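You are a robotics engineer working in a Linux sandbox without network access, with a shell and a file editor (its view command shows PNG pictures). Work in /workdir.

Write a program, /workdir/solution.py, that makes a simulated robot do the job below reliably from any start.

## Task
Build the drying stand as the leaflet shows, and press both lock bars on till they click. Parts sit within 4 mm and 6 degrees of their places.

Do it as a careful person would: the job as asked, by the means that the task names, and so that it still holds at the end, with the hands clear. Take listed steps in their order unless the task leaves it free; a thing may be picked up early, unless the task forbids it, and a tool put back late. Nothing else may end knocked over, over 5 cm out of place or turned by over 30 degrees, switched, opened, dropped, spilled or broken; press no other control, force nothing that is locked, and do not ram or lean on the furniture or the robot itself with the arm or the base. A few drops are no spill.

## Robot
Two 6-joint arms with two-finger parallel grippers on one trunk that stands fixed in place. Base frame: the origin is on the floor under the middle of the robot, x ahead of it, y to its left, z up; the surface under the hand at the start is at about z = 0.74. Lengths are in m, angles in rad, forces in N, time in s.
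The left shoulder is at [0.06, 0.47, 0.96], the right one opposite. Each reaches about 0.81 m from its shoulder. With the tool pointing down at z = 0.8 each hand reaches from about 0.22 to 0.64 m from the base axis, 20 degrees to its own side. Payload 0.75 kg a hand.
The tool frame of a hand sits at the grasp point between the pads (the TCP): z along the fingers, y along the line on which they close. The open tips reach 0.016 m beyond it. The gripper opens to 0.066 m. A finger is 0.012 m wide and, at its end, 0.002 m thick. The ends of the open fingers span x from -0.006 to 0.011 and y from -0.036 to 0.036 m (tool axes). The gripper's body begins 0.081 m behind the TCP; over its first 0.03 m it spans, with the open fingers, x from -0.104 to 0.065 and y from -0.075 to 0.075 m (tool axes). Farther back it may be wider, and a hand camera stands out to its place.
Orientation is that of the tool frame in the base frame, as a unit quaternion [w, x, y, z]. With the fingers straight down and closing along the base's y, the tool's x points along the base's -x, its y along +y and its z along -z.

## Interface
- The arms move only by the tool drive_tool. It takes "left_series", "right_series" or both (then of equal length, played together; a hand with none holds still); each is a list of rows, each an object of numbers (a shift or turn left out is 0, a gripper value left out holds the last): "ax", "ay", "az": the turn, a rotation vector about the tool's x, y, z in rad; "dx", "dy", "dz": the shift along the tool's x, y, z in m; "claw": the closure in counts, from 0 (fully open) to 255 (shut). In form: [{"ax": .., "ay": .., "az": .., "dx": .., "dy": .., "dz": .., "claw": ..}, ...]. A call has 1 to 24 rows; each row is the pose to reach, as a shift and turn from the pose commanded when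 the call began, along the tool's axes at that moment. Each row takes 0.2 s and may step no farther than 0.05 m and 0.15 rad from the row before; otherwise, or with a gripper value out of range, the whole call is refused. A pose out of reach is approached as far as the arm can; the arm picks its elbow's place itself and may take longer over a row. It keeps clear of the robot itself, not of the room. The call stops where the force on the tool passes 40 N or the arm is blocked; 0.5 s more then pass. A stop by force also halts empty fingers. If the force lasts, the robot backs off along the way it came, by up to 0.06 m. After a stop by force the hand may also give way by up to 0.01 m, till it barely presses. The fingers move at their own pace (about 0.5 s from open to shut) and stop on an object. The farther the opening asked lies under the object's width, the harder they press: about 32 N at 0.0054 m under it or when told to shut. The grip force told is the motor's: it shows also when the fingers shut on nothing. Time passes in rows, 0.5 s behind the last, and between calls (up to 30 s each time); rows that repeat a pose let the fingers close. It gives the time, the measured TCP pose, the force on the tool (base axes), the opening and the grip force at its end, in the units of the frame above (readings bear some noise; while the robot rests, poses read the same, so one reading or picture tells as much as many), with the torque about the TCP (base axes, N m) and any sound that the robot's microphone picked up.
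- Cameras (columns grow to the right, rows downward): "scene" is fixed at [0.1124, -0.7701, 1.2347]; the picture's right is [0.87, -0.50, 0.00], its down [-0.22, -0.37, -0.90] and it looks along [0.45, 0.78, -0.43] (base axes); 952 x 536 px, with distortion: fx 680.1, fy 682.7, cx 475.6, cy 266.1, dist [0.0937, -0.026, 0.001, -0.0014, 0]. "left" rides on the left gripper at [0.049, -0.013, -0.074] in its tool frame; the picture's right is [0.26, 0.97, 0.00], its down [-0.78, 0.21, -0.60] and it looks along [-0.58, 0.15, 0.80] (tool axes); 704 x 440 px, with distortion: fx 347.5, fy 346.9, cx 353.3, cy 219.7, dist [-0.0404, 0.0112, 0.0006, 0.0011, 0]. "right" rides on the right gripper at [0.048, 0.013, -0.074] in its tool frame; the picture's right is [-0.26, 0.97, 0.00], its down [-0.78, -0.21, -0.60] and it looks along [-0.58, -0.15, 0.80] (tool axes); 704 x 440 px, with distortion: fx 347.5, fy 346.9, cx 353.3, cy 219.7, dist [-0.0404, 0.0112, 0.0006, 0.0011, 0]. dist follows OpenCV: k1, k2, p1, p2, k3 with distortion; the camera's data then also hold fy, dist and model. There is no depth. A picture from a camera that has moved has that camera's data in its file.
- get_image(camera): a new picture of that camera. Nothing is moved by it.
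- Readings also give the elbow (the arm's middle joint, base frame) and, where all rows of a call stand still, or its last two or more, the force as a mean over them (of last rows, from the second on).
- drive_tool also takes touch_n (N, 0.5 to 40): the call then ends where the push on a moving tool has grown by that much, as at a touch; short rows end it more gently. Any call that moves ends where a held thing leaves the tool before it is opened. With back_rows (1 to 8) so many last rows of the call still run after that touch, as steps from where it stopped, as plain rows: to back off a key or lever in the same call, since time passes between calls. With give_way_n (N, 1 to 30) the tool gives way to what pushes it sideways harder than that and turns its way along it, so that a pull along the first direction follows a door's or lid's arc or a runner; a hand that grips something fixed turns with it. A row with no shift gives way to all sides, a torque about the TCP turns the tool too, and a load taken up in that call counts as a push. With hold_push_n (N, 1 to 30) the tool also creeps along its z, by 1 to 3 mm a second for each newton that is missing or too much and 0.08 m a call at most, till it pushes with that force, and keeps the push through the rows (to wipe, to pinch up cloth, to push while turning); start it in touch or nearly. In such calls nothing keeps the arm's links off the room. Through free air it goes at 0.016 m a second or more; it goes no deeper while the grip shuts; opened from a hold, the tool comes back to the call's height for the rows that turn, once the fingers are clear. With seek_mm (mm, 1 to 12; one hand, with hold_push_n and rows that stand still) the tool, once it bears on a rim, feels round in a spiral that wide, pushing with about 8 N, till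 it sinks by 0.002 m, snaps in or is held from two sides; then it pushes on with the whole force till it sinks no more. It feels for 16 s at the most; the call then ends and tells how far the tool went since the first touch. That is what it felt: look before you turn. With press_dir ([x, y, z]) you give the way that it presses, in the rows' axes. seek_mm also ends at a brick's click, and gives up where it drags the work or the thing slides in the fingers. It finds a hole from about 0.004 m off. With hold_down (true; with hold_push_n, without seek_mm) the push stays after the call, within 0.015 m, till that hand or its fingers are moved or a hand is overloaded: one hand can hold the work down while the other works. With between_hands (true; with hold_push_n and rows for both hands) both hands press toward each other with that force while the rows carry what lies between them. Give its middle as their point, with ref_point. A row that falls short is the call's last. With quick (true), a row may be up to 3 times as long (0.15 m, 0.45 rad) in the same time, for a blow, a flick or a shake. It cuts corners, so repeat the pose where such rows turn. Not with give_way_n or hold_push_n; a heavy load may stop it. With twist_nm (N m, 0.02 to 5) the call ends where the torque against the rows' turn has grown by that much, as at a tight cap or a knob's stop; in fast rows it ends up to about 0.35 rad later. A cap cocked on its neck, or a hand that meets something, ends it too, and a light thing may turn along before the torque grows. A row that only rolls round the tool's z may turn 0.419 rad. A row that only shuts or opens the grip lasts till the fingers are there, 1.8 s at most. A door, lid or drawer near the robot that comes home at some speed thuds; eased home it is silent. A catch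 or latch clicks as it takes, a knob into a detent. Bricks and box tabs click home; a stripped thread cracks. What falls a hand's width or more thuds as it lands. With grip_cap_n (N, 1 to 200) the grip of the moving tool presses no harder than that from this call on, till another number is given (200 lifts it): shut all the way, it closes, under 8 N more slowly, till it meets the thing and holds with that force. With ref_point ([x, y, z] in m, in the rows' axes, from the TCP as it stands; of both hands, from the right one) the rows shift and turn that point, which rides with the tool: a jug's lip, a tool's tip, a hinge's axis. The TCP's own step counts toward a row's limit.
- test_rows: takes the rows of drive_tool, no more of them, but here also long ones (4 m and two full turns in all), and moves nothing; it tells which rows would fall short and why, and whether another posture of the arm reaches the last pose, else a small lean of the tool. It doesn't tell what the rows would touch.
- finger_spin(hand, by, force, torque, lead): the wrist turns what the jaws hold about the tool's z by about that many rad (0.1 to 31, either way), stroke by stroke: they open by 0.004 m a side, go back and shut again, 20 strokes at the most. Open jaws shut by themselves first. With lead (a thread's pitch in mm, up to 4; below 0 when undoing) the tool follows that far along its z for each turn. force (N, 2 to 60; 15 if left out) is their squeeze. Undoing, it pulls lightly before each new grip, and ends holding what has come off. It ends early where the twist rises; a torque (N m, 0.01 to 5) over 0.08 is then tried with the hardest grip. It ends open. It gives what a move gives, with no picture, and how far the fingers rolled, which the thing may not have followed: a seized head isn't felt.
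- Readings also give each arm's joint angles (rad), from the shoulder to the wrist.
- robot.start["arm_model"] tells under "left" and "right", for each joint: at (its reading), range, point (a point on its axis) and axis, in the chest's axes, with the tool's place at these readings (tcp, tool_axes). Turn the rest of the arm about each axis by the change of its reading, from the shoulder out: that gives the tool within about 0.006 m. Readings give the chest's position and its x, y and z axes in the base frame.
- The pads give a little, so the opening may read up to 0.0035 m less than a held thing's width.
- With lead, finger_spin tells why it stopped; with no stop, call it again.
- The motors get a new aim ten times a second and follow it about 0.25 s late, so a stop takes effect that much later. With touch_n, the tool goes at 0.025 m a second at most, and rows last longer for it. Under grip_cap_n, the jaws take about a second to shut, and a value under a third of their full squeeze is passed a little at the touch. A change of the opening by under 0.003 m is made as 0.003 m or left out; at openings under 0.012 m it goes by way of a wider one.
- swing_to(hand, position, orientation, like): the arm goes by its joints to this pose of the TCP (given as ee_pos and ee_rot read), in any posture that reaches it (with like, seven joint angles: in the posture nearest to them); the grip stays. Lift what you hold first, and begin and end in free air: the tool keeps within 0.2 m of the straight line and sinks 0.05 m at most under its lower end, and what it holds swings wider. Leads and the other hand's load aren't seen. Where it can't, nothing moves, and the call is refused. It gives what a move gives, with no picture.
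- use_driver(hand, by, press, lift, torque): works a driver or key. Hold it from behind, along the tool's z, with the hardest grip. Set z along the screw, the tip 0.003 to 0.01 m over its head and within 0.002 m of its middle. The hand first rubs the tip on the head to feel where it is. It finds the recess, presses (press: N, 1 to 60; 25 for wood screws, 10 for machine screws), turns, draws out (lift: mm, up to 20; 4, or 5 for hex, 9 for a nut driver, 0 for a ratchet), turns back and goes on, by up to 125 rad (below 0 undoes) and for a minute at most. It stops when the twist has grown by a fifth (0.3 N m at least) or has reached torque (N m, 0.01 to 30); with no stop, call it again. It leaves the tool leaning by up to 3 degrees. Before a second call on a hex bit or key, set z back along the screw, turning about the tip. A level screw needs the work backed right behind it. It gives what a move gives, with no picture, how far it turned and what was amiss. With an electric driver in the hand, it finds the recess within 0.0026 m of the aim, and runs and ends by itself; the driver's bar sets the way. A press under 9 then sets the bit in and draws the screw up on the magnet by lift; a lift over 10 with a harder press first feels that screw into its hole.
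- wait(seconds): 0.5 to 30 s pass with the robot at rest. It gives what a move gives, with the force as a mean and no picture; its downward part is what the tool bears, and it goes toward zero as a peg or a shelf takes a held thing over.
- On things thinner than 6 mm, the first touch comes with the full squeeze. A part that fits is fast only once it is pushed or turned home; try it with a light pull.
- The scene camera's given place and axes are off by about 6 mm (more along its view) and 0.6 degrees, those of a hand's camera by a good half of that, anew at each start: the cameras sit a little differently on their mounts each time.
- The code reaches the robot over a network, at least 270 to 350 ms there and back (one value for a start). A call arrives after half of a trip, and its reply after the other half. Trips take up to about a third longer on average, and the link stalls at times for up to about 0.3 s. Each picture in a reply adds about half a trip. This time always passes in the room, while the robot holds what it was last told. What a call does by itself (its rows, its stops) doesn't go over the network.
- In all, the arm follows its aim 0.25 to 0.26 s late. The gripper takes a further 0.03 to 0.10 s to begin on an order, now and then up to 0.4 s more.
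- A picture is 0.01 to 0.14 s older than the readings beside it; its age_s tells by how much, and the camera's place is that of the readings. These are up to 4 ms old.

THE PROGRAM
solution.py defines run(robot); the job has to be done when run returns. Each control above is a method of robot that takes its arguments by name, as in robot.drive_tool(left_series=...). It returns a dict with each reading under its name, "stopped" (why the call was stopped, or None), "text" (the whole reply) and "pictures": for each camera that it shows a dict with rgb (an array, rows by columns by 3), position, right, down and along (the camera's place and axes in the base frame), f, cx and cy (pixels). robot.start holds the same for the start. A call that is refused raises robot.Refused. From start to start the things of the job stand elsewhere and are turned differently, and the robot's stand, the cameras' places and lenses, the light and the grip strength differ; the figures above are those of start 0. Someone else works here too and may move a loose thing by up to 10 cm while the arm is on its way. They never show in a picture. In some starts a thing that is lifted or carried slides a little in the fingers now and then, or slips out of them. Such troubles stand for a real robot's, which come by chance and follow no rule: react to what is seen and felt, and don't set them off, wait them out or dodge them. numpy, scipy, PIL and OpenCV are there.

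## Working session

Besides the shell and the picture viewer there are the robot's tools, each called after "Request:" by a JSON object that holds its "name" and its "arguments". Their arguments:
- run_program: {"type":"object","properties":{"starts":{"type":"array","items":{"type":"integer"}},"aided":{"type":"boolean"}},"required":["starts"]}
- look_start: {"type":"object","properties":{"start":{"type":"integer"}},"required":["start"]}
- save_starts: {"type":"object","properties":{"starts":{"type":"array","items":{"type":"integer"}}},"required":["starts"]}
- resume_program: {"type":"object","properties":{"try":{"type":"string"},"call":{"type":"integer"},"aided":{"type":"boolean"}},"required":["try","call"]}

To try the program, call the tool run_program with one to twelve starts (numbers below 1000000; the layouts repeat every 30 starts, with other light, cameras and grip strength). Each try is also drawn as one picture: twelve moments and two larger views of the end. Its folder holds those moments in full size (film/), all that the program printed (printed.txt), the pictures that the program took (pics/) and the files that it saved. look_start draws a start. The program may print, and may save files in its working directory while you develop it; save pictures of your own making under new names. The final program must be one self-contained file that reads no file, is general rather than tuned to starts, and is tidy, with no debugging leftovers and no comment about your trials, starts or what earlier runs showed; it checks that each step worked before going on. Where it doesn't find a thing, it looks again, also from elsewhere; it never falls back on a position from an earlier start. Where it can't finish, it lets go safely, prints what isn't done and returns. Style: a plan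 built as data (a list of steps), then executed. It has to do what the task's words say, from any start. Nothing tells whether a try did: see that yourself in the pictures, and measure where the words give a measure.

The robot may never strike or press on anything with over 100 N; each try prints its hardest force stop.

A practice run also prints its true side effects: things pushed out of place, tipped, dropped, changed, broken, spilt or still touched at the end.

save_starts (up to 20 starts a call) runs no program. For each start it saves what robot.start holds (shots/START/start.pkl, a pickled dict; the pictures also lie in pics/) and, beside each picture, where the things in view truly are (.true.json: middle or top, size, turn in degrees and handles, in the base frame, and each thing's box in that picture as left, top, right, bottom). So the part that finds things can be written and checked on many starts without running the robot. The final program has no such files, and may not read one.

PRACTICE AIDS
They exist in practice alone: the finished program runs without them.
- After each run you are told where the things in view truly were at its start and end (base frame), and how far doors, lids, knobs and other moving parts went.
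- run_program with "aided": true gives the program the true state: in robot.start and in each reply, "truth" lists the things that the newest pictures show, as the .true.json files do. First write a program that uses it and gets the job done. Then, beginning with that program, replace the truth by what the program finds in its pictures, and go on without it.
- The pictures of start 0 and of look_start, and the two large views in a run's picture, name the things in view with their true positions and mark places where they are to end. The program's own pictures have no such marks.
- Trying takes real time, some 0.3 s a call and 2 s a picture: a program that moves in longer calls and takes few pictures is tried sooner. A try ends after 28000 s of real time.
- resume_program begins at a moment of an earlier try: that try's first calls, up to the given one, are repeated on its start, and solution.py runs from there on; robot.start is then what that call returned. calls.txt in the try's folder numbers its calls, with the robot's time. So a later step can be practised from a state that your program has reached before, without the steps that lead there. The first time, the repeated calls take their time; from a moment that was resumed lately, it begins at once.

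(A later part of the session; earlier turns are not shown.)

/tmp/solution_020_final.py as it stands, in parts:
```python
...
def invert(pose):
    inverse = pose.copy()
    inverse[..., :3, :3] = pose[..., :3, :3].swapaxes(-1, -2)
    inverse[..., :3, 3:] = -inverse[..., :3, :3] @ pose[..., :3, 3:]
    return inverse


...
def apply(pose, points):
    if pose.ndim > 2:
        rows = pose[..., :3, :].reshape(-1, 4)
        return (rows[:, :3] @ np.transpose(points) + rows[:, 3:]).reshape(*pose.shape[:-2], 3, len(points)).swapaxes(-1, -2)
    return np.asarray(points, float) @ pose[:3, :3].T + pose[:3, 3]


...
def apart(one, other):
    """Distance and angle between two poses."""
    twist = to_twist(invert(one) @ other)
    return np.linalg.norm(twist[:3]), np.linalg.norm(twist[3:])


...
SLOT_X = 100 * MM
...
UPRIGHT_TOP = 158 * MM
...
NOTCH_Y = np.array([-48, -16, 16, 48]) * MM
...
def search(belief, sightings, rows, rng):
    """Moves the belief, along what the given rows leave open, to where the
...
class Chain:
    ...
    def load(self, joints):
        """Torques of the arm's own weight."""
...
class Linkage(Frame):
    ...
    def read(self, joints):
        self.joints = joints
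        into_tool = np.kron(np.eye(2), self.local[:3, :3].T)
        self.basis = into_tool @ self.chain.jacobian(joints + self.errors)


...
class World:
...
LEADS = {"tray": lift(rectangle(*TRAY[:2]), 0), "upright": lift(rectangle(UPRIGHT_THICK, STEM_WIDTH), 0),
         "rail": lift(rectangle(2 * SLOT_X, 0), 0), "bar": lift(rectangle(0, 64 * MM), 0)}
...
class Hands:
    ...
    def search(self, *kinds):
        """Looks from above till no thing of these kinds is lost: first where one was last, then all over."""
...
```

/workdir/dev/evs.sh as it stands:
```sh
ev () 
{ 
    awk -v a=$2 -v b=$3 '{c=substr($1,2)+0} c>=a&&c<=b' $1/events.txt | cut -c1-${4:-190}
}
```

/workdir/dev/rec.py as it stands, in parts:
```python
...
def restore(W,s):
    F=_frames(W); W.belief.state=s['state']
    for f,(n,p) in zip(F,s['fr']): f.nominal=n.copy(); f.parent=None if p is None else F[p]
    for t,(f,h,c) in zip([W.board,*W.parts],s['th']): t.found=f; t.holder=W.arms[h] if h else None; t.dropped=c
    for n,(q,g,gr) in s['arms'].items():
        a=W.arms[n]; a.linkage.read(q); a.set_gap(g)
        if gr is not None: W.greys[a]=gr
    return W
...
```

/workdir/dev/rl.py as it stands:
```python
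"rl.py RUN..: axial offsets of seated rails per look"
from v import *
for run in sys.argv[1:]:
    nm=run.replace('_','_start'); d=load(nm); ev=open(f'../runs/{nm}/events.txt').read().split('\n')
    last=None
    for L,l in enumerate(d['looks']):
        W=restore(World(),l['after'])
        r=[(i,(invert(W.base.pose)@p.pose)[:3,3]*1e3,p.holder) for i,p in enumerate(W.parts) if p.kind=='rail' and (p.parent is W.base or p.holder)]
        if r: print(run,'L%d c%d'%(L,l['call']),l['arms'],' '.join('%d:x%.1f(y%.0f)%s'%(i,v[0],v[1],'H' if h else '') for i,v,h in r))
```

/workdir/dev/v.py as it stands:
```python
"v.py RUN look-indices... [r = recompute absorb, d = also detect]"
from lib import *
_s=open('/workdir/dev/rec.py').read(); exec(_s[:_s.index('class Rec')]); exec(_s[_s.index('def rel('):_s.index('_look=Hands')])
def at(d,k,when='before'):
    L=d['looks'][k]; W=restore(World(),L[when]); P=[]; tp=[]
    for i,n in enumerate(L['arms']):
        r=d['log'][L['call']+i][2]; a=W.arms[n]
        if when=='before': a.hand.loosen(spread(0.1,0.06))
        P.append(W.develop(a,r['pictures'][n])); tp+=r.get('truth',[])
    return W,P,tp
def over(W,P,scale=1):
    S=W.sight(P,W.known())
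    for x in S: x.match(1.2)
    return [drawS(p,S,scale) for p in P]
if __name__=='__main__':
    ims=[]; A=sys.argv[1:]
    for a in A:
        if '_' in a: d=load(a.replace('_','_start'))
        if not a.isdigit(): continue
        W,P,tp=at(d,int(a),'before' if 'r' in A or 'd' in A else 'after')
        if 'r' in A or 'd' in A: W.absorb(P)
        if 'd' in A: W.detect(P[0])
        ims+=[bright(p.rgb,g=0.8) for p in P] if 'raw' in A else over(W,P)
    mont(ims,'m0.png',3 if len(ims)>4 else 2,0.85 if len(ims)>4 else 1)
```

View /workdir/dev/m0.png

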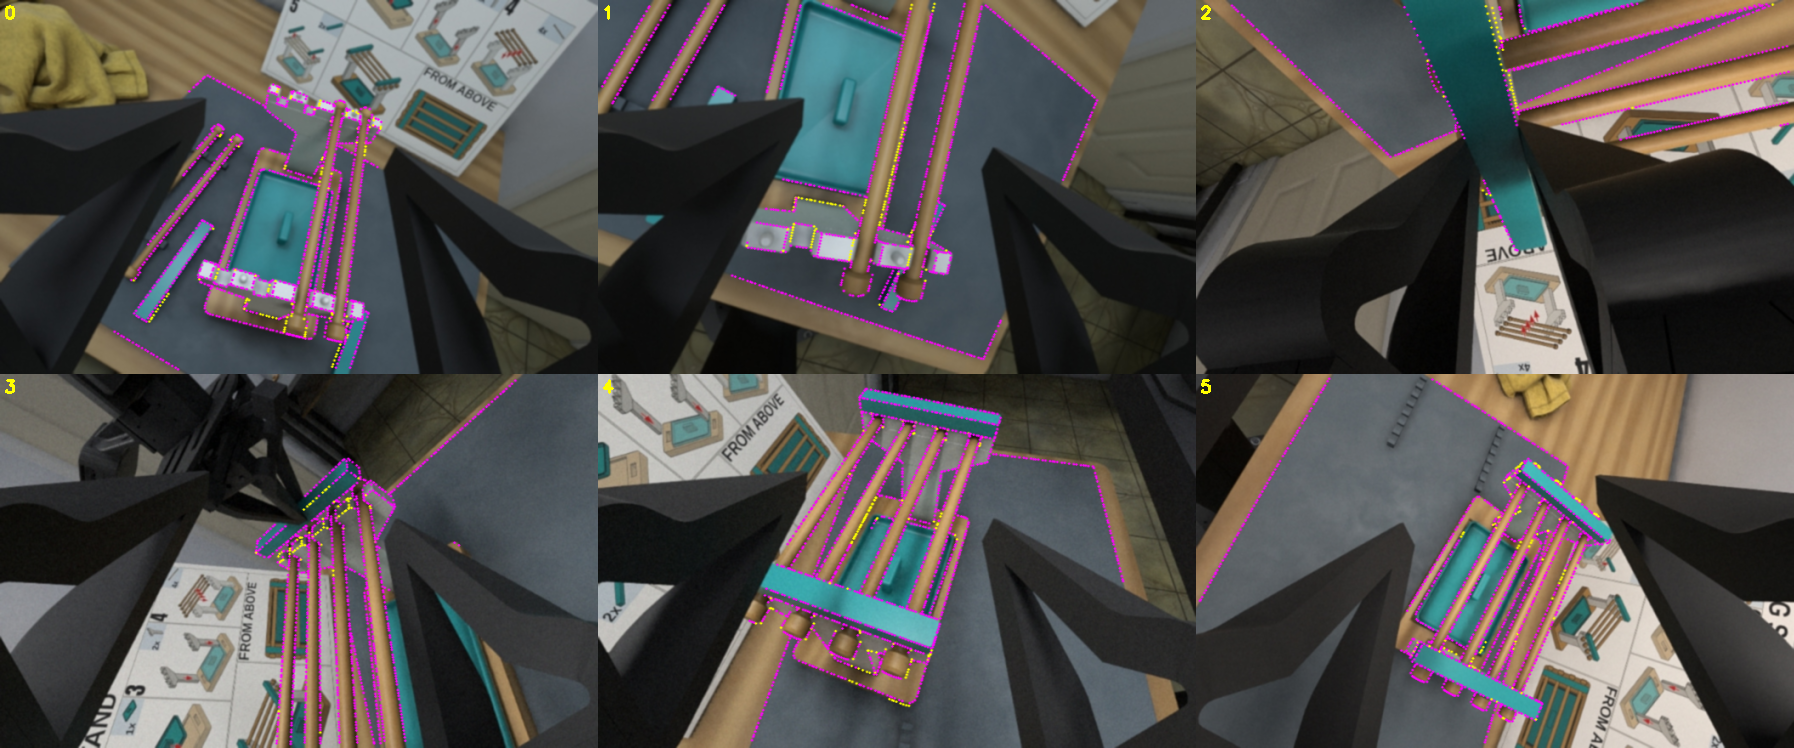

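```bash
cd /workdir/dev && . ./evs.sh; ev ../runs/020_start133 396 446 150 | cut -d' ' -f2,4- | cut -c1-120; cat > ac.py <<'E'
import re,glob,numpy as np
seqs=[]
for f in sorted(glob.glob('../runs/0[12][580]_*/events.txt')):
    if '/010' in f: continue
    cur=[];mode=None
    for e in open(f):
        m=re.search(r'glide err \[([^\]]*)\]',e)
        if m:
            if mode=='g' and len(e.split('gap')[1].split())==1: cur.append([float(x) for x in m.group(1).split()])
        elif 'look' not in e:
            if len(cur)>2: seqs.append(np.array(cur))
            cur=[]; mode='g' if ' grasp ' in e else None
A=np.array([s[:3] for s in seqs]); A=A[np.abs(A).max((1,2))<6]; print(len(A),'mean',A.mean(0).round(2).tolist(),'sd',A.std(0).round(2).tolist())
for i,j in((0,1),(1,2),(0,2)): print(i,j,[round(np.corrcoef(A[:,i,k],A[:,j,k])[0,1],2) for k in range(3)])
B=np.array([s[2:4] for s in seqs if len(s)>3]); print(len(B),[round(np.corrcoef(B[:,0,k],B[:,1,k])[0,1],2) for k in range(3)],B.std(0).round(2))
E
python ac.py
```

```text
L81   look l+r 0.7s bar4:0.76/216 bar[-1.4 -0.1 36.9|0.2 -0.2 0.7]
L82     glide err [-3.3 -2.3 -2.3] F [ 8. -5.  1.] gap 15.0 bar[-3.9 -1.4 12.6|0.1 -0.1 -0.3]
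L82   look l+r 1.4s upr3:0.54/177 bar4:0.71/215 bar[-3.6 -0.9 12.4|0.2 0.0 -0.3]
L83     glide err [-2.7 -1.6 -2.5] F [12. -5.  1.] gap 15.0 bar[-3.1 -0.8 7.0|0.1 0.1 -0.2]
L83     glide err [-1.6 -1.8  0.2] F [-10.   4.  -2.] gap 15.0 bar[-2.0 -1.3 9.7|0.0 -0.1 -0.1]
L83     glide err [-1.6 -1.3 -1.6] F [ 6. -2.  0.] gap 15.0 bar[-1.9 -0.8 7.8|0.2 0.0 -0.1]
L83     glide err [-1.2 -1.7  0.6] F [ 1.  0. -1.] gap 15.0 bar[-1.7 -1.3 10.0|0.1 -0.1 -0.2]
L83     glide err [1.6 0.2 5.8] F [ 7. -2.  5.] gap 15.0 bar[1.8 -0.4 7.1|-0.6 -0.4 0.1]
L83   look l+r 1.4s upr3:0.37/161 bar4:0.72/219 bar[1.1 -0.7 7.0|-0.5 -0.4 -0.1]
L84     glide err [-0.5  0.2 -0.4] F [ 9. -5.  1.] gap 15.0 bar[0.7 -0.3 11.6|-0.3 -0.5 0.0]
L84   look l+r 0.9s upr2:0.09/19 upr3:0.53/187 bar4:0.72/220 bar[0.5 0.1 11.6|-0.3 -0.6 0.1]
L85     glide err [-0.8  0.6  1.1] F [10. -4.  2.] gap 15.0 bar[-0.6 0.8 10.6|0.1 -0.0 0.1]
L85     glide err [-0.6  0.6  1.1] F [ 2. -1. -0.] gap 15.0 bar[-0.4 0.8 10.6|0.1 -0.1 0.0]
L85     glide err [-1.1  0.5 -1. ] F [ 4. -2. -1.] gap 15.0 bar[-0.9 0.8 8.5|0.1 -0.1 -0.1]
L85     glide err [-1.7  0.5 -1.9] F [ 3. -1. -2.] gap 15.0 bar[-1.6 1.0 7.5|0.2 0.1 -0.1]
L85     glide err [1.9 1.4 6. ] F [11. -5.  6.] gap 15.0 bar[2.5 0.7 7.2|-0.6 -0.3 0.2]
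L85   look l+r 1.8s upr3:0.36/176 bar4:0.72/218 bar[2.5 1.1 7.0|-0.4 -0.4 0.2]
L86     glide err [-2.8  1.7 -3.4] F [14. -6.  0.] gap 15.0 bar[0.3 3.6 8.4|-0.1 -0.3 0.3]
L86 watch right   
L86   look l+r 1.8s bar4:0.69/189 bar[0.7 4.1 10.5|-0.2 -0.1 0.3]
L87     glide err [-2.1  1.4  2. ] F [-1.  1. -2.] gap 15.0 bar[-1.6 1.9 11.4|0.1 -0.1 -0.0]
L87     glide err [-1.4  0.9 -0.3] F [ 4. -2. -0.] gap 15.0 bar[-1.1 1.3 9.2|0.1 -0.0 -0.0]
L87     glide err [-1.4  0.7 -0.7] F [11. -4.  1.] gap 15.0 bar[-1.2 1.0 8.8|0.0 -0.1 -0.1]
L87     glide err [-1.7  1.1 -1.3] F [-8.  3. -3.] gap 15.0 bar[-1.4 1.6 8.1|0.3 -0.1 -0.2]
L87     glide err [1.8 1.5 6.3] F [2. 0. 2.] gap 15.0 bar[2.5 0.9 7.5|-0.4 -0.5 0.4]
L87   look l+r 1.2s upr3:0.52/156 bar4:0.70/202 bar[1.0 0.7 6.8|-0.3 -0.7 0.5]
L88     glide err [-0.7 -0.6 -2.5] F [ 6. -4. -1.] gap 15.0 bar[0.2 0.3 9.2|-0.2 -0.7 0.5]
L88   look l+r 1.4s upr3:0.53/151 bar4:0.69/200 bar[0.0 0.4 9.3|-0.2 -0.8 0.5]
L89     glide err [-1.7  0.6 -1.9] F [-1.  1. -2.] gap 15.0 bar[0.6 1.0 7.7|-0.1 0.2 0.1]
L89     glide err [-1.1  0.9 -0.9] F [ 9. -3.  0.] gap 15.0 bar[1.3 1.3 8.5|0.2 0.0 0.2]
L89     glide err [-0.8  0.6 -0.1] F [ 4. -2. -1.] gap 15.0 bar[1.4 0.9 9.3|0.2 -0.1 -0.1]
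L89     glide err [-0.   0.2  1.3] F [-7.  3. -3.] gap 15.0 bar[2.2 0.3 10.7|0.0 -0.1 0.2]
L89     glide err [-0.5  0.5 -1.1] F [ 8. -2.  1.] gap 15.0 bar[1.7 0.7 -0.2|0.2 -0.2 0.0]
L89   look l+r 1.2s upr3:0.54/118 bar4:0.71/197 bar[1.7 0.9 -0.0|0.1 -0.2 0.0]
L90     glide err [-1.1 -0.4 -0.7] F [10. -4.  9.] gap 15.0 bar[0.8 -0.2 -0.5|-0.2 -0.1 0.0]
L90 press left
L90 SOUND snap
L90 open_fingers left 0.026000000000000002
418 mean [[-0.42, 0.06, -0.01], [-0.49, 0.09, -0.16], [-0.4, 0.14, 0.1]] sd [[0.81, 0.85, 0.99], [0.76, 0.89, 0.86], [0.85, 0.87, 0.97]]
0 1 [np.float64(0.3), np.float64(0.43), np.float64(0.34)]
1 2 [np.float64(0.48), np.float64(0.55), np.float64(0.34)]
0 2 [np.float64(0.29), np.float64(0.39), np.float64(0.26)]
100 [np.float64(0.72), np.float64(0.73), np.float64(0.58)] [[1.26 1.3  1.6 ]
 [0.94 0.94 1.11]]
```

```bash
cd /workdir/dev && cat > ref.py <<'E'
from v import *
import glob
B=[];Rr=[];N=collections.defaultdict(list)
for nm in sorted(glob.glob('../runs/01[58]_*')+glob.glob('../runs/020_*')):
    nm=nm.split('/')[-1]; d=load(nm); ev=open(f'../runs/{nm}/events.txt').read().split('\n')
    n=0
    for L,l in enumerate(d['looks']):
        th=l['after']['th']
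        if not any(t[1] for t in th[2:]) or len(l['arms'])<2: n=0; continue
        n+=1
        if any(t[1] for t in d['looks'][L+1]['after']['th']): continue
        W=restore(World(),l['after']); p=[p for p in W.parts if p.holder][0]; N[p.kind].append((n-1)//2)
        U=[u for u in W.parts if u.kind=='upright']; into=invert(W.base.pose)
        if p.kind=='bar':
            v=(into@p.pose)[:3,3]; u=min(U,key=lambda u:apart(u.pose,p.pose)[0]); t=apply(into@u.pose,[0,0,UPRIGHT_TOP])
            B.append(np.r_[v[0]-np.sign(v[0])*SLOT_X,v[1],(v-t)[:2]]*1e3)
        if p.kind=='rail':
            for u in U:
                t=apply(into@u.pose,[0,0,UPRIGHT_TOP]); e=min(apply(into@p.pose,LEADS['rail']),key=lambda e:abs(e[0]-t[0])); y=NOTCH_Y[np.abs(NOTCH_Y-e[1]).argmin()]
                Rr.append(np.r_[e[1]-y,e[1]-y-t[1]]*1e3)
B=np.array(B);Rr=np.array(Rr);print(len(B),B.mean(0).round(2),B.std(0).round(2),np.abs(B).max(0).round(1));print(len(Rr),Rr.mean(0).round(2),Rr.std(0).round(2))
for k,v in N.items(): print(k,sorted(collections.Counter(v).items()))
E
python ref.py
```

```text
69 [ 0.09 -0.09  0.11  0.21] [0.66 0.45 0.69 0.49] [2.3 1.1 2.4 1.1]
288 [0.05 0.31] [0.6  0.59]
tray [(1, 35), (3, 1)]
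upright [(1, 74)]
rail [(1, 143), (2, 1)]
bar [(1, 67), (2, 1), (4, 1)]
```

```bash
cd /workdir/dev && cat > ac.py <<'E'
import re,glob,numpy as np
seqs=[]
for f in sorted(glob.glob('../runs/0[12][580]_*/events.txt')):
    if '/010' in f: continue
    cur={'left':[],'right':[]};arm=None
    for e in open(f):
        m=re.search(r'glide err \[([^\]]*)\]',e); w=e.split()
        if m and arm:
            z=re.search(r'\w\[\S+ \S+ (\S+)\|',e); z=float(z.group(1)) if z else None; gap=float(e.split('gap')[1].split()[0])
            kind='push' if z is not None and abs(z)<3 and mode=='insert' else 'eval' if mode=='insert' or (mode=='grasp' and z is None) else 'other'
            cur[arm].append((np.array([float(x) for x in m.group(1).split()]),kind))
        elif len(w)>4 and w[3] in('grasp','insert','back_off','lay_down'): arm=w[4]; mode=w[3]
    seqs+=cur.values()
for keep,gain in[(0,0),(1,.1),(1,.2),(.95,.2),(1,.3),(.9,.3),(.9,.4),(.8,.5)]:
    E=[]
    for s in seqs:
        lead=np.zeros(3)
        for e,k in s:
            r=e+lead
            if k=='eval' and np.abs(e).max()<4.5: E.append(r)
            if k!='push' and np.linalg.norm(r)<4: lead=keep*lead-gain*r
    E=np.array(E); print(keep,gain,len(E),np.sqrt((E**2).mean(0)).round(2),(np.linalg.norm(E[:,:2],axis=1)>2).mean().round(3))
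E
python ac.py
```

```text
0 0 2827 [0.88 0.84 1.21] 0.068
1 0.1 2827 [0.73 0.75 1.13] 0.033
1 0.2 2827 [0.73 0.75 1.13] 0.033
0.95 0.2 2827 [0.73 0.74 1.12] 0.033
1 0.3 2827 [0.73 0.75 1.14] 0.03
0.9 0.3 2827 [0.73 0.74 1.11] 0.033
0.9 0.4 2827 [0.74 0.75 1.12] 0.034
0.8 0.5 2827 [0.75 0.76 1.13] 0.038
```

```bash
cd /workdir/dev && cat src/d_vision.py; for r in 020_122 020_145 020_128; do grep -h " slide " ../runs/${r/_/_start}/events.txt; python rl.py $r | awk '{ $3=""; print}' | sed "s/\[.*\]//; s/(y[-0-9]*)//g" > /tmp/rl.txt;  for L in $(grep -h " slide " ../runs/${r/_/_start}/events.txt | cut -d' ' -f2); do grep -B2 -A2 " $L " /tmp/rl.txt; echo; done; done
```

```text
# --------------------------------------------------------------------------
# Pictures, and matching outlines to them
# --------------------------------------------------------------------------

COLOUR_AXES = np.array([[0.4, 0.4, 0.2], [1.2, -1.2, 0.0], [0.5, 0.5, -1.0]], np.float32)
BOARD_TINT = np.array([0.86, 1.0, 1.11])


class Picture:
    """A picture with its lens, its camera's frame and how well each pixel fits each colour."""

    def __init__(self, data, camera):
        self.camera = camera
        self.focal = np.array([data["f"], data.get("fy", data["f"])])
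        self.centre = np.array([data["cx"], data["cy"]])
        self.dist = np.array(data.get("dist", np.zeros(5)), float)
        self.rgb = cv2.GaussianBlur(np.asarray(data["rgb"], np.float32), (0, 0), 0.7)
        self.size = np.array(self.rgb.shape[1::-1])
        self.colours = {}

    def classify(self, grey):
        """Colour maps, balanced by the colour that the board has in this picture."""
        balanced = self.rgb * (80 * BOARD_TINT / grey).astype(np.float32)
        red, green, blue = cv2.split(balanced)
        high, low = np.maximum(np.maximum(red, green), blue), np.minimum(np.minimum(red, green), blue)
        teal = step(((green - red) / (green + 15) - np.interp(green, [90, 170], [0.27, 0.14]).astype(np.float32)) / 0.025)
        warmth = (red - blue) / (high + 15)
        neutral = step((0.14 - (high - low) / (high + 1)) / 0.02)
        self.colours = {
            "teal": teal,
            "wood": step((warmth - 0.22) / 0.04) * step(((red - green) / (red + 15) - 0.06) / 0.02),
            "white": neutral * step((low - 105) / 8),
            "shaded white": neutral * (0.65 * step((low - 52) / 5) + 0.35 * step((low - 105) / 8)),
            "grey": step((-0.06 - warmth) / 0.025) * (1 - teal) * step((high - 45) / 5) * step((140 - high) / 8),
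            "dark": step((52 - high) / 5) * step((16 - high + low) / 3),
        }

    def likeness(self, thing):
        """The colour map that best tells a thing from what is around it."""
        if thing.parent and thing.shape is SHAPES["upright"]:
            return self.colours["shaded white"]
        if thing.parent or thing.shape is not SHAPES["rail"]:
            return self.colours[thing.shape.colour]
        distance = np.linalg.norm(thing.pose[:3, 3] - self.camera.pose[:3, 3])
        width = int(1.3 ** np.ceil(np.log(5 * RAIL_RADIUS * self.focal[0] / distance) / np.log(1.3)))
        if width not in self.colours:
            self.colours[width] = self.colours["wood"] * (0.25 + 0.75 * ridges(self.rgb[..., 0].copy(), width))
        return self.colours[width]

    def project(self, points):
        """Pixels of world points, and their depths."""
        seen = apply(invert(self.camera.pose), points)
        depth = seen[..., 2]
        x, y = np.moveaxis(seen[..., :2] / np.maximum(depth, 1e-3)[..., None], -1, 0)
        k1, k2, p1, p2, k3 = self.dist
        square = np.minimum(x * x + y * y, 2.0)
        radial = 1 + square * (k1 + square * (k2 + square * k3))
        bent = np.stack([x * radial + 2 * p1 * x * y + p2 * (square + 2 * x * x),
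                         y * radial + p1 * (square + 2 * y * y) + 2 * p2 * x * y], -1)
        return bent * self.focal + self.centre, depth

    def slopes(self, points):
        """Pixels of world points, and how they change as the points shift."""
        pixels, depth = self.project(points[:, None] + np.r_[np.zeros((1, 3)), np.eye(3) * 1e-5])
        return pixels[:, 0], (pixels[:, 1:] - pixels[:, :1]).transpose(0, 2, 1) / 1e-5, depth[:, 0]

    def holds(self, pixels, border=4):
        return ((pixels > border) & (pixels < self.size - 1 - border)).all(-1)


def sample(image, pixels):
    """Interpolated values at a two-dimensional array of pixels; zero outside."""
    return cv2.remap(image, np.clip(pixels, -9, 9999).astype(np.float32), None, cv2.INTER_LINEAR)


def ridges(light, width):
    """How clearly each pixel is part of a bright strip that is under this wide."""
    rise = cv2.morphologyEx(light, cv2.MORPH_TOPHAT, np.ones((width | 1,) * 2, np.uint8))
    return np.clip(rise / (light + 10) / 0.15, 0, 1)


def hidden(points, eye, things):
    """Which points have a solid between them and the eye."""
    blocked = np.zeros(len(points), bool)
    for thing in things:
        shape, into = thing.shape, invert(thing.pose)
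        starts, end = apply(into, points), apply(into, eye)
        passes = np.linalg.norm(np.cross(unit(starts - end), shape.middle - end), axis=1)
        near = ~blocked & (passes < shape.radius + shape.margin)
        if not near.any():
            continue
        normals, offsets = shape.planes[..., :3], shape.planes[..., 3] - shape.margin + 0.3 * MM
        first = np.tensordot(starts[near], normals, (1, 2)) + offsets
        rate = normals @ end + offsets - first
        share = -first / np.where(np.abs(rate) < 1e-9, 1e-9, rate)
        enter = np.where(rate <= -1e-9, share, 0).max(-1)
        leave = np.where(rate > -1e-9, share, 1).min(-1)
        blocked[near] = (np.maximum(enter, 0) < np.minimum(leave, 1)).any(-1)
    return blocked


class Sighting:
    """The edges of one thing that one picture should show."""

    def __init__(self, picture, thing, solids, border=4, spacing=4.0):
        self.picture, self.thing, self.colour = picture, thing, picture.likeness(thing)
        pose, eye = thing.pose, picture.camera.pose[:3, 3]
        point, tangent, within, beyond, shade, ends, rank = thing.shape.outline(apply(invert(pose), eye))
        pixels, slopes, depth = picture.slopes(apply(pose, point))
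        slopes = slopes @ pose[:3, :3]
        run = np.einsum("nij,nj->ni", slopes, tangent)
        across = np.einsum("ni,nij->nj", unit(run[:, ::-1] * [1, -1]), slopes)
        width_in, width_out = np.abs(dot(across, within)), np.abs(dot(across, beyond))
        keep = (depth > 10 * MM) & picture.holds(pixels, border)
        keep &= rank * spacing < np.linalg.norm(run, axis=1) * SAMPLE_STEP
        keep &= np.maximum(width_in, width_out) > 3.0
        others = [solid for solid in solids if solid is not thing] + ([] if thing.shape.margin else [thing])
        keep[keep] = ~hidden(apply(pose, point[keep]), eye, others)
        # A face seen edge-on merges with its neighbour's edge.
        sliver = np.where(beyond.any(1), np.minimum(width_in, width_out), np.inf) <= 3.0
        swap = (sliver & (width_out > width_in))[:, None]
        self.points, self.tangents = point[keep], tangent[keep]
        self.within = np.where(swap, beyond, within)[keep]
        self.ends = (ends | sliver)[keep]
        self.brighter = np.where(sliver, 0, shade @ pose[2, :3])[keep]
        self.trust = np.where(sliver, 1 / (1 + 0.3 * np.minimum(width_in, width_out) ** 2), 1)[keep]
        self.found = np.zeros(len(self.points))

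    def __len__(self):
        return len(self.points)

    def lay_out(self):
        """Pixels, outward normals and pixel motion for a twist in the thing's axes."""
        pose = self.thing.pose
        pixels, slopes, _ = self.picture.slopes(apply(pose, self.points))
        slopes = slopes @ pose[:3, :3]
        normals = unit(np.einsum("nij,nj->ni", slopes, self.tangents)[:, ::-1] * [1, -1])
        normals *= -np.sign(np.einsum("ni,nij,nj->n", normals, slopes, self.within))[:, None]
        return pixels, normals, np.concatenate([slopes, np.cross(self.points[:, None], slopes)], -1)

    def match(self, width):
        """Looks across each edge sample, about a width of pixels far, for the edge.
        Gives the information matrix and vector for the thing's twist."""
        pixels, normals, motion = self.lay_out()
        reach = int(np.ceil(2.5 * width)) + 3
        offsets = np.arange(-reach, reach + 1.0)
        line = pixels[:, None] + offsets[None, :, None] * normals[:, None]
        side = (normals[:, ::-1] * [1.3, -1.3])[:, None]
        rgb = sum(sample(self.picture.rgb, line + k * side) for k in (-1, 0, 1)) / 3
        colour = sample(self.colour, line)
        change = (rgb[:, 2:] - rgb[:, :-2]) @ COLOUR_AXES.T
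        strength = np.linalg.norm(change, axis=-1)
        before, middle, after = strength[:, :-2], strength[:, 1:-1], strength[:, 2:]
        peak = (middle >= before) & (middle > after) & self.picture.holds(line[:, 2:-2], 2)
        place = offsets[2:-2] + np.clip(0.5 * (after - before) / (2 * middle - before - after + 1e-6), -0.5, 0.5)
        contrast = middle / (rgb[:, 2:-2].mean(-1) + 30)
        inside, outside = colour[:, :-4], colour[:, 4:]
        darkens = change[:, 1:-1, 0] * self.brighter[:, None] < 0.25 * middle
        fits = np.where(self.ends[:, None], (0.15 + 0.85 * inside) * (1 - 0.7 * outside),
                        (0.15 + 0.85 * np.maximum(inside, outside)) * np.where(darkens, 1, 0.1))
        quality = peak * fits * contrast ** 3 / (contrast ** 3 + 0.1 ** 3)
        score = quality * np.exp(-0.5 * (place / width) ** 2)
        rows = np.arange(len(self))
        best = (score * np.sqrt(contrast)).argmax(1)
        miss, score = place[rows, best], score[rows, best]
        self.found = score / (score + 0.12)
        weight = self.found * self.trust * np.minimum(contrast[rows, best] / 0.2, 1) / max(width, 1.2) ** 2
        # The last column lets a bright or dark outline swell as a whole.
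        slope = np.c_[np.einsum("ni,nij->nj", normals, motion), np.where(self.ends, 1, np.sign(self.brighter.round(1)))]
        matrix, vector = slope.T @ (slope * weight[:, None]), slope.T @ (weight * miss)
        swell = matrix[:6, 6] / (matrix[6, 6] + 1 / 0.35 ** 2)
        matrix, vector = matrix[:6, :6] - np.outer(swell, matrix[6, :6]), vector[:6] - swell * vector[6]
        # Errors that all samples share do not average out.
        damping = 1 / (1 + weight.sum() / 60)
        return matrix * damping, vector * damping


def search(belief, sightings, rows, rng):
    """Moves the belief, along what the given rows leave open, to where the
    colours within and beyond the outlines agree best with the pictures."""
    covariance = rows @ belief.cov @ rows.T + 1e-12 * np.eye(len(rows))
    modes = belief.cov @ rows.T @ np.linalg.inv(np.linalg.cholesky(covariance)).T
    layers = []
    for sighting in sightings:
        pixels, normals, motion = (array[sighting.ends] for array in sighting.lay_out())
        if len(pixels) > 5:
            pick = slice(None, None, 1 + len(pixels) // 90)
            moves = motion[pick] @ sighting.thing.rows(sighting.picture.camera) @ modes
            layers.append((sighting.colour, pixels[pick], normals[pick], moves))
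    if not layers:
        return
    moves = np.concatenate([layer[3].reshape(-1, len(rows)) for layer in layers])
    best, scatter = np.zeros(len(rows)), np.eye(len(rows)) * 1.5
    for count in [1500] + [400] * 7:
        width = np.sqrt(dot(moves @ scatter, moves).mean())
        if width < 2.0:
            break
        tries = rng.multivariate_normal(best, scatter, count, method="cholesky")
        tries[0] = best
        score = -0.5 * dot(tries, tries)
        for colour, pixels, normals, motion in layers:
            moved = pixels + np.tensordot(tries, motion, (1, 2))
            for gap in (2.0, np.clip(0.5 * width, 3.0, 9.0)):
                within, beyond = sample(colour, moved - gap * normals), sample(colour, moved + gap * normals)
                score += 0.5 * (within * (1.2 - beyond) - 0.2 * beyond).sum(1)
        elite = tries[np.argsort(-score)[:25]]
        best, scatter = elite[0], np.cov(elite.T) * 1.2 + 1e-9 * np.eye(len(rows))
    seen = np.linalg.inv(np.eye(len(rows)) + moves.T @ moves / len(moves) * 10)
    belief.mean = belief.mean + modes @ best
    belief.cov = belief.cov - modes @ (np.eye(len(rows)) - seen) @ modes.T


def refine(belief, prior, sightings, widths):
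    """Iterated Kalman update from a prior (mean, covariance) by the edges."""
    mean, covariance = prior
    posterior = covariance
    for width in widths:
        matrix, vector = np.zeros_like(covariance), np.zeros_like(mean)
        for sighting in sightings:
            part, pull = sighting.match(width)
            rows = sighting.thing.rows(sighting.picture.camera)
            matrix += rows.T @ part @ rows
            vector += rows.T @ pull
        posterior = np.linalg.solve(np.eye(len(mean)) + covariance @ matrix, covariance)
        belief.mean = mean + posterior @ (vector + matrix @ (belief.mean - mean))
    belief.cov = (posterior + posterior.T) / 2


c289 L58 t602 slide right rail#7 cost 0.4 lean 34 roll 10
c306 L61 t641 slide right rail#7 cost 0.4 lean 34 roll 10
c321 L64 t673 slide right rail#9 cost 1.0 lean 33 roll 20
020_122 L56   6:x-0.5H 7:x-3.1 8:x-0.2 9:x-1.6
020_122 L57   6:x1.3 7:x-3.2 8:x-0.1 9:x-1.7
020_122 L58   6:x1.7 7:x-3.1 8:x-0.0 9:x-1.5
020_122 L59   6:x1.7 7:x-3.1 8:x0.0 9:x-1.5
020_122 L60   6:x1.1 7:x2.6 8:x-0.8 9:x-2.3

020_122 L59   6:x1.7 7:x-3.1 8:x0.0 9:x-1.5
020_122 L60   6:x1.1 7:x2.6 8:x-0.8 9:x-2.3
020_122 L61   6:x1.5 7:x3.5 8:x-0.7 9:x-2.2
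020_122 L62   6:x1.6 7:x3.6 8:x-0.5 9:x-2.0
020_122 L63   6:x0.9 7:x-0.4 8:x-1.2 9:x-2.5

020_122 L62   6:x1.6 7:x3.6 8:x-0.5 9:x-2.0
020_122 L63   6:x0.9 7:x-0.4 8:x-1.2 9:x-2.5
020_122 L64   6:x1.1 7:x0.1 8:x-1.1 9:x-2.4
020_122 L65   6:x1.1 7:x0.2 8:x-0.9 9:x-2.1
020_122 L66   6:x0.6 7:x-0.3 8:x-1.3 9:x-1.3

c214 L45 t510 slide right rail#6 cost 0.4 lean 34 roll -10
c278 L57 t651 slide left rail#8 cost 0.3 lean 36 roll 1
020_145 L43   6:x-0.3H 9:x0.8
020_145 L44   6:x-3.3 9:x1.1
020_145 L45   6:x-3.5 9:x1.1
020_145 L46   6:x-3.5 9:x1.2
020_145 L47   6:x-0.4 9:x0.7

020_145 L55   6:x-0.4 8:x1.0H 9:x0.8
020_145 L56   6:x-0.3 8:x2.3 9:x0.8
020_145 L57   6:x-0.2 8:x1.7 9:x0.8
020_145 L58   6:x-0.2 8:x1.9 9:x0.8
020_145 L59   6:x-0.3 8:x-1.2 9:x1.1

c262 L56 t531 slide left rail#9 cost 1.2 lean 34 roll -11
020_128 L54   6:x0.8 7:x0.0H 8:x-0.1 9:x2.2
020_128 L55   6:x0.8 7:x-0.6 8:x-0.0 9:x2.2
020_128 L56   6:x0.7 7:x-0.6 8:x-0.2 9:x2.0
020_128 L57   6:x0.7 7:x-0.6 8:x-0.2 9:x2.0
020_128 L58   6:x0.5 7:x-1.0 8:x-0.6 9:x-1.2
```

```bash
cd /workdir/dev; ls; ls src; wc -l src/*; cat build.sh; cat ed.py; cat rep.sh
```

```text
ac.py
all.txt
bm.py
build.sh
c1.py
c2.py
c3.py
d1.py
d2.py
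data
det.py
dist.py
drift.py
drv0.py
dry.py
dryall.sh
dt.py
e1.py
e2.py
e3.py
ed.py
ev.py
evs.sh
f1.py
f2.py
f3.py
f4.py
fg.py
fg2.py
fr.py
g1.py
hb.py
hist.py
inn.py
kin0.py
leaf.png
lib.py
m0.png
m1.png
m2.png
m3.png
m4.png
mem.py
mkres.py
mont.py
mv.py
o1.txt
o2.txt
p1.py
plot.py
probe.py
rc.py
rec.py
ref.py
rep.sh
rl.py
rl2.py
rl3.py
src
t.py
top.py
tops.py
tw.py
v.png
v.py
v0.py
v1.py
why.py
x1.py
z.py
z0.png
a_geom.py
b_shapes.py
c_filter.py
d_vision.py
e_kin.py
f_world.py
g_space.py
h_rig.py
i_plan.py
j_hands.py
k_job.py
   133 src/a_geom.py
   259 src/b_shapes.py
    92 src/c_filter.py
   228 src/d_vision.py
   168 src/e_kin.py
   323 src/f_world.py
    97 src/g_space.py
   110 src/h_rig.py
   394 src/i_plan.py
   348 src/j_hands.py
   194 src/k_job.py
  2346 total
#!/bin/bash
# build.sh [final] | build.sh [extra dev file]
cd /workdir/dev
if [ "$1" = final ]; then cat src/[a-x]_*.py > ../solution.py; else cat src/[a-x]_*.py rec.py $1 > ../solution.py; fi
python -c "import ast;ast.parse(open('/workdir/solution.py').read())"; wc -l ../solution.py
def sub(f,a,b,n=1):
    import glob
    p=glob.glob(f'/workdir/dev/src/{f}_*.py')[0] if len(f)==1 else '/workdir/dev/'+f
    s=open(p).read()
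    assert s.count(a)>=1,(f,a)
    assert n!=1 or s.count(a)==1,('multi',f,a)
    open(p,'w').write(s.replace(a,b))
def cut(f,a,b,new):
    "replace from marker a up to (not including) marker b"
    import glob
    p=glob.glob(f'/workdir/dev/src/{f}_*.py')[0]
    s=open(p).read(); assert s.count(a)==1,(f,a,s.count(a))
    i=s.index(a); j=s.index(b,i+1) if b else len(s)
    open(p,'w').write(s[:i]+new+s[j:])
#!/bin/bash
cd /workdir/runs
for d in $(ls -d $1_start* | sort -t t -k3 -n); do echo "== ${d#*start} $(grep -c ' grasp ' $d/events.txt) grasps $(grep -c ' slide ' $d/events.txt) slides $(grep -c 'SOUND snap' $d/events.txt) snaps $(grep -c 'SOUND thud' $d/events.txt) thuds $(grep -h '^The stand\|^Not done' $d/printed.txt | cut -c1-18) $(tail -1 $d/events.txt | cut -d' ' -f1-3)"; grep -v '^ *$\|^The stand' $d/printed.txt | cut -c1-130 | uniq -c | head -${2:-5}; done
```

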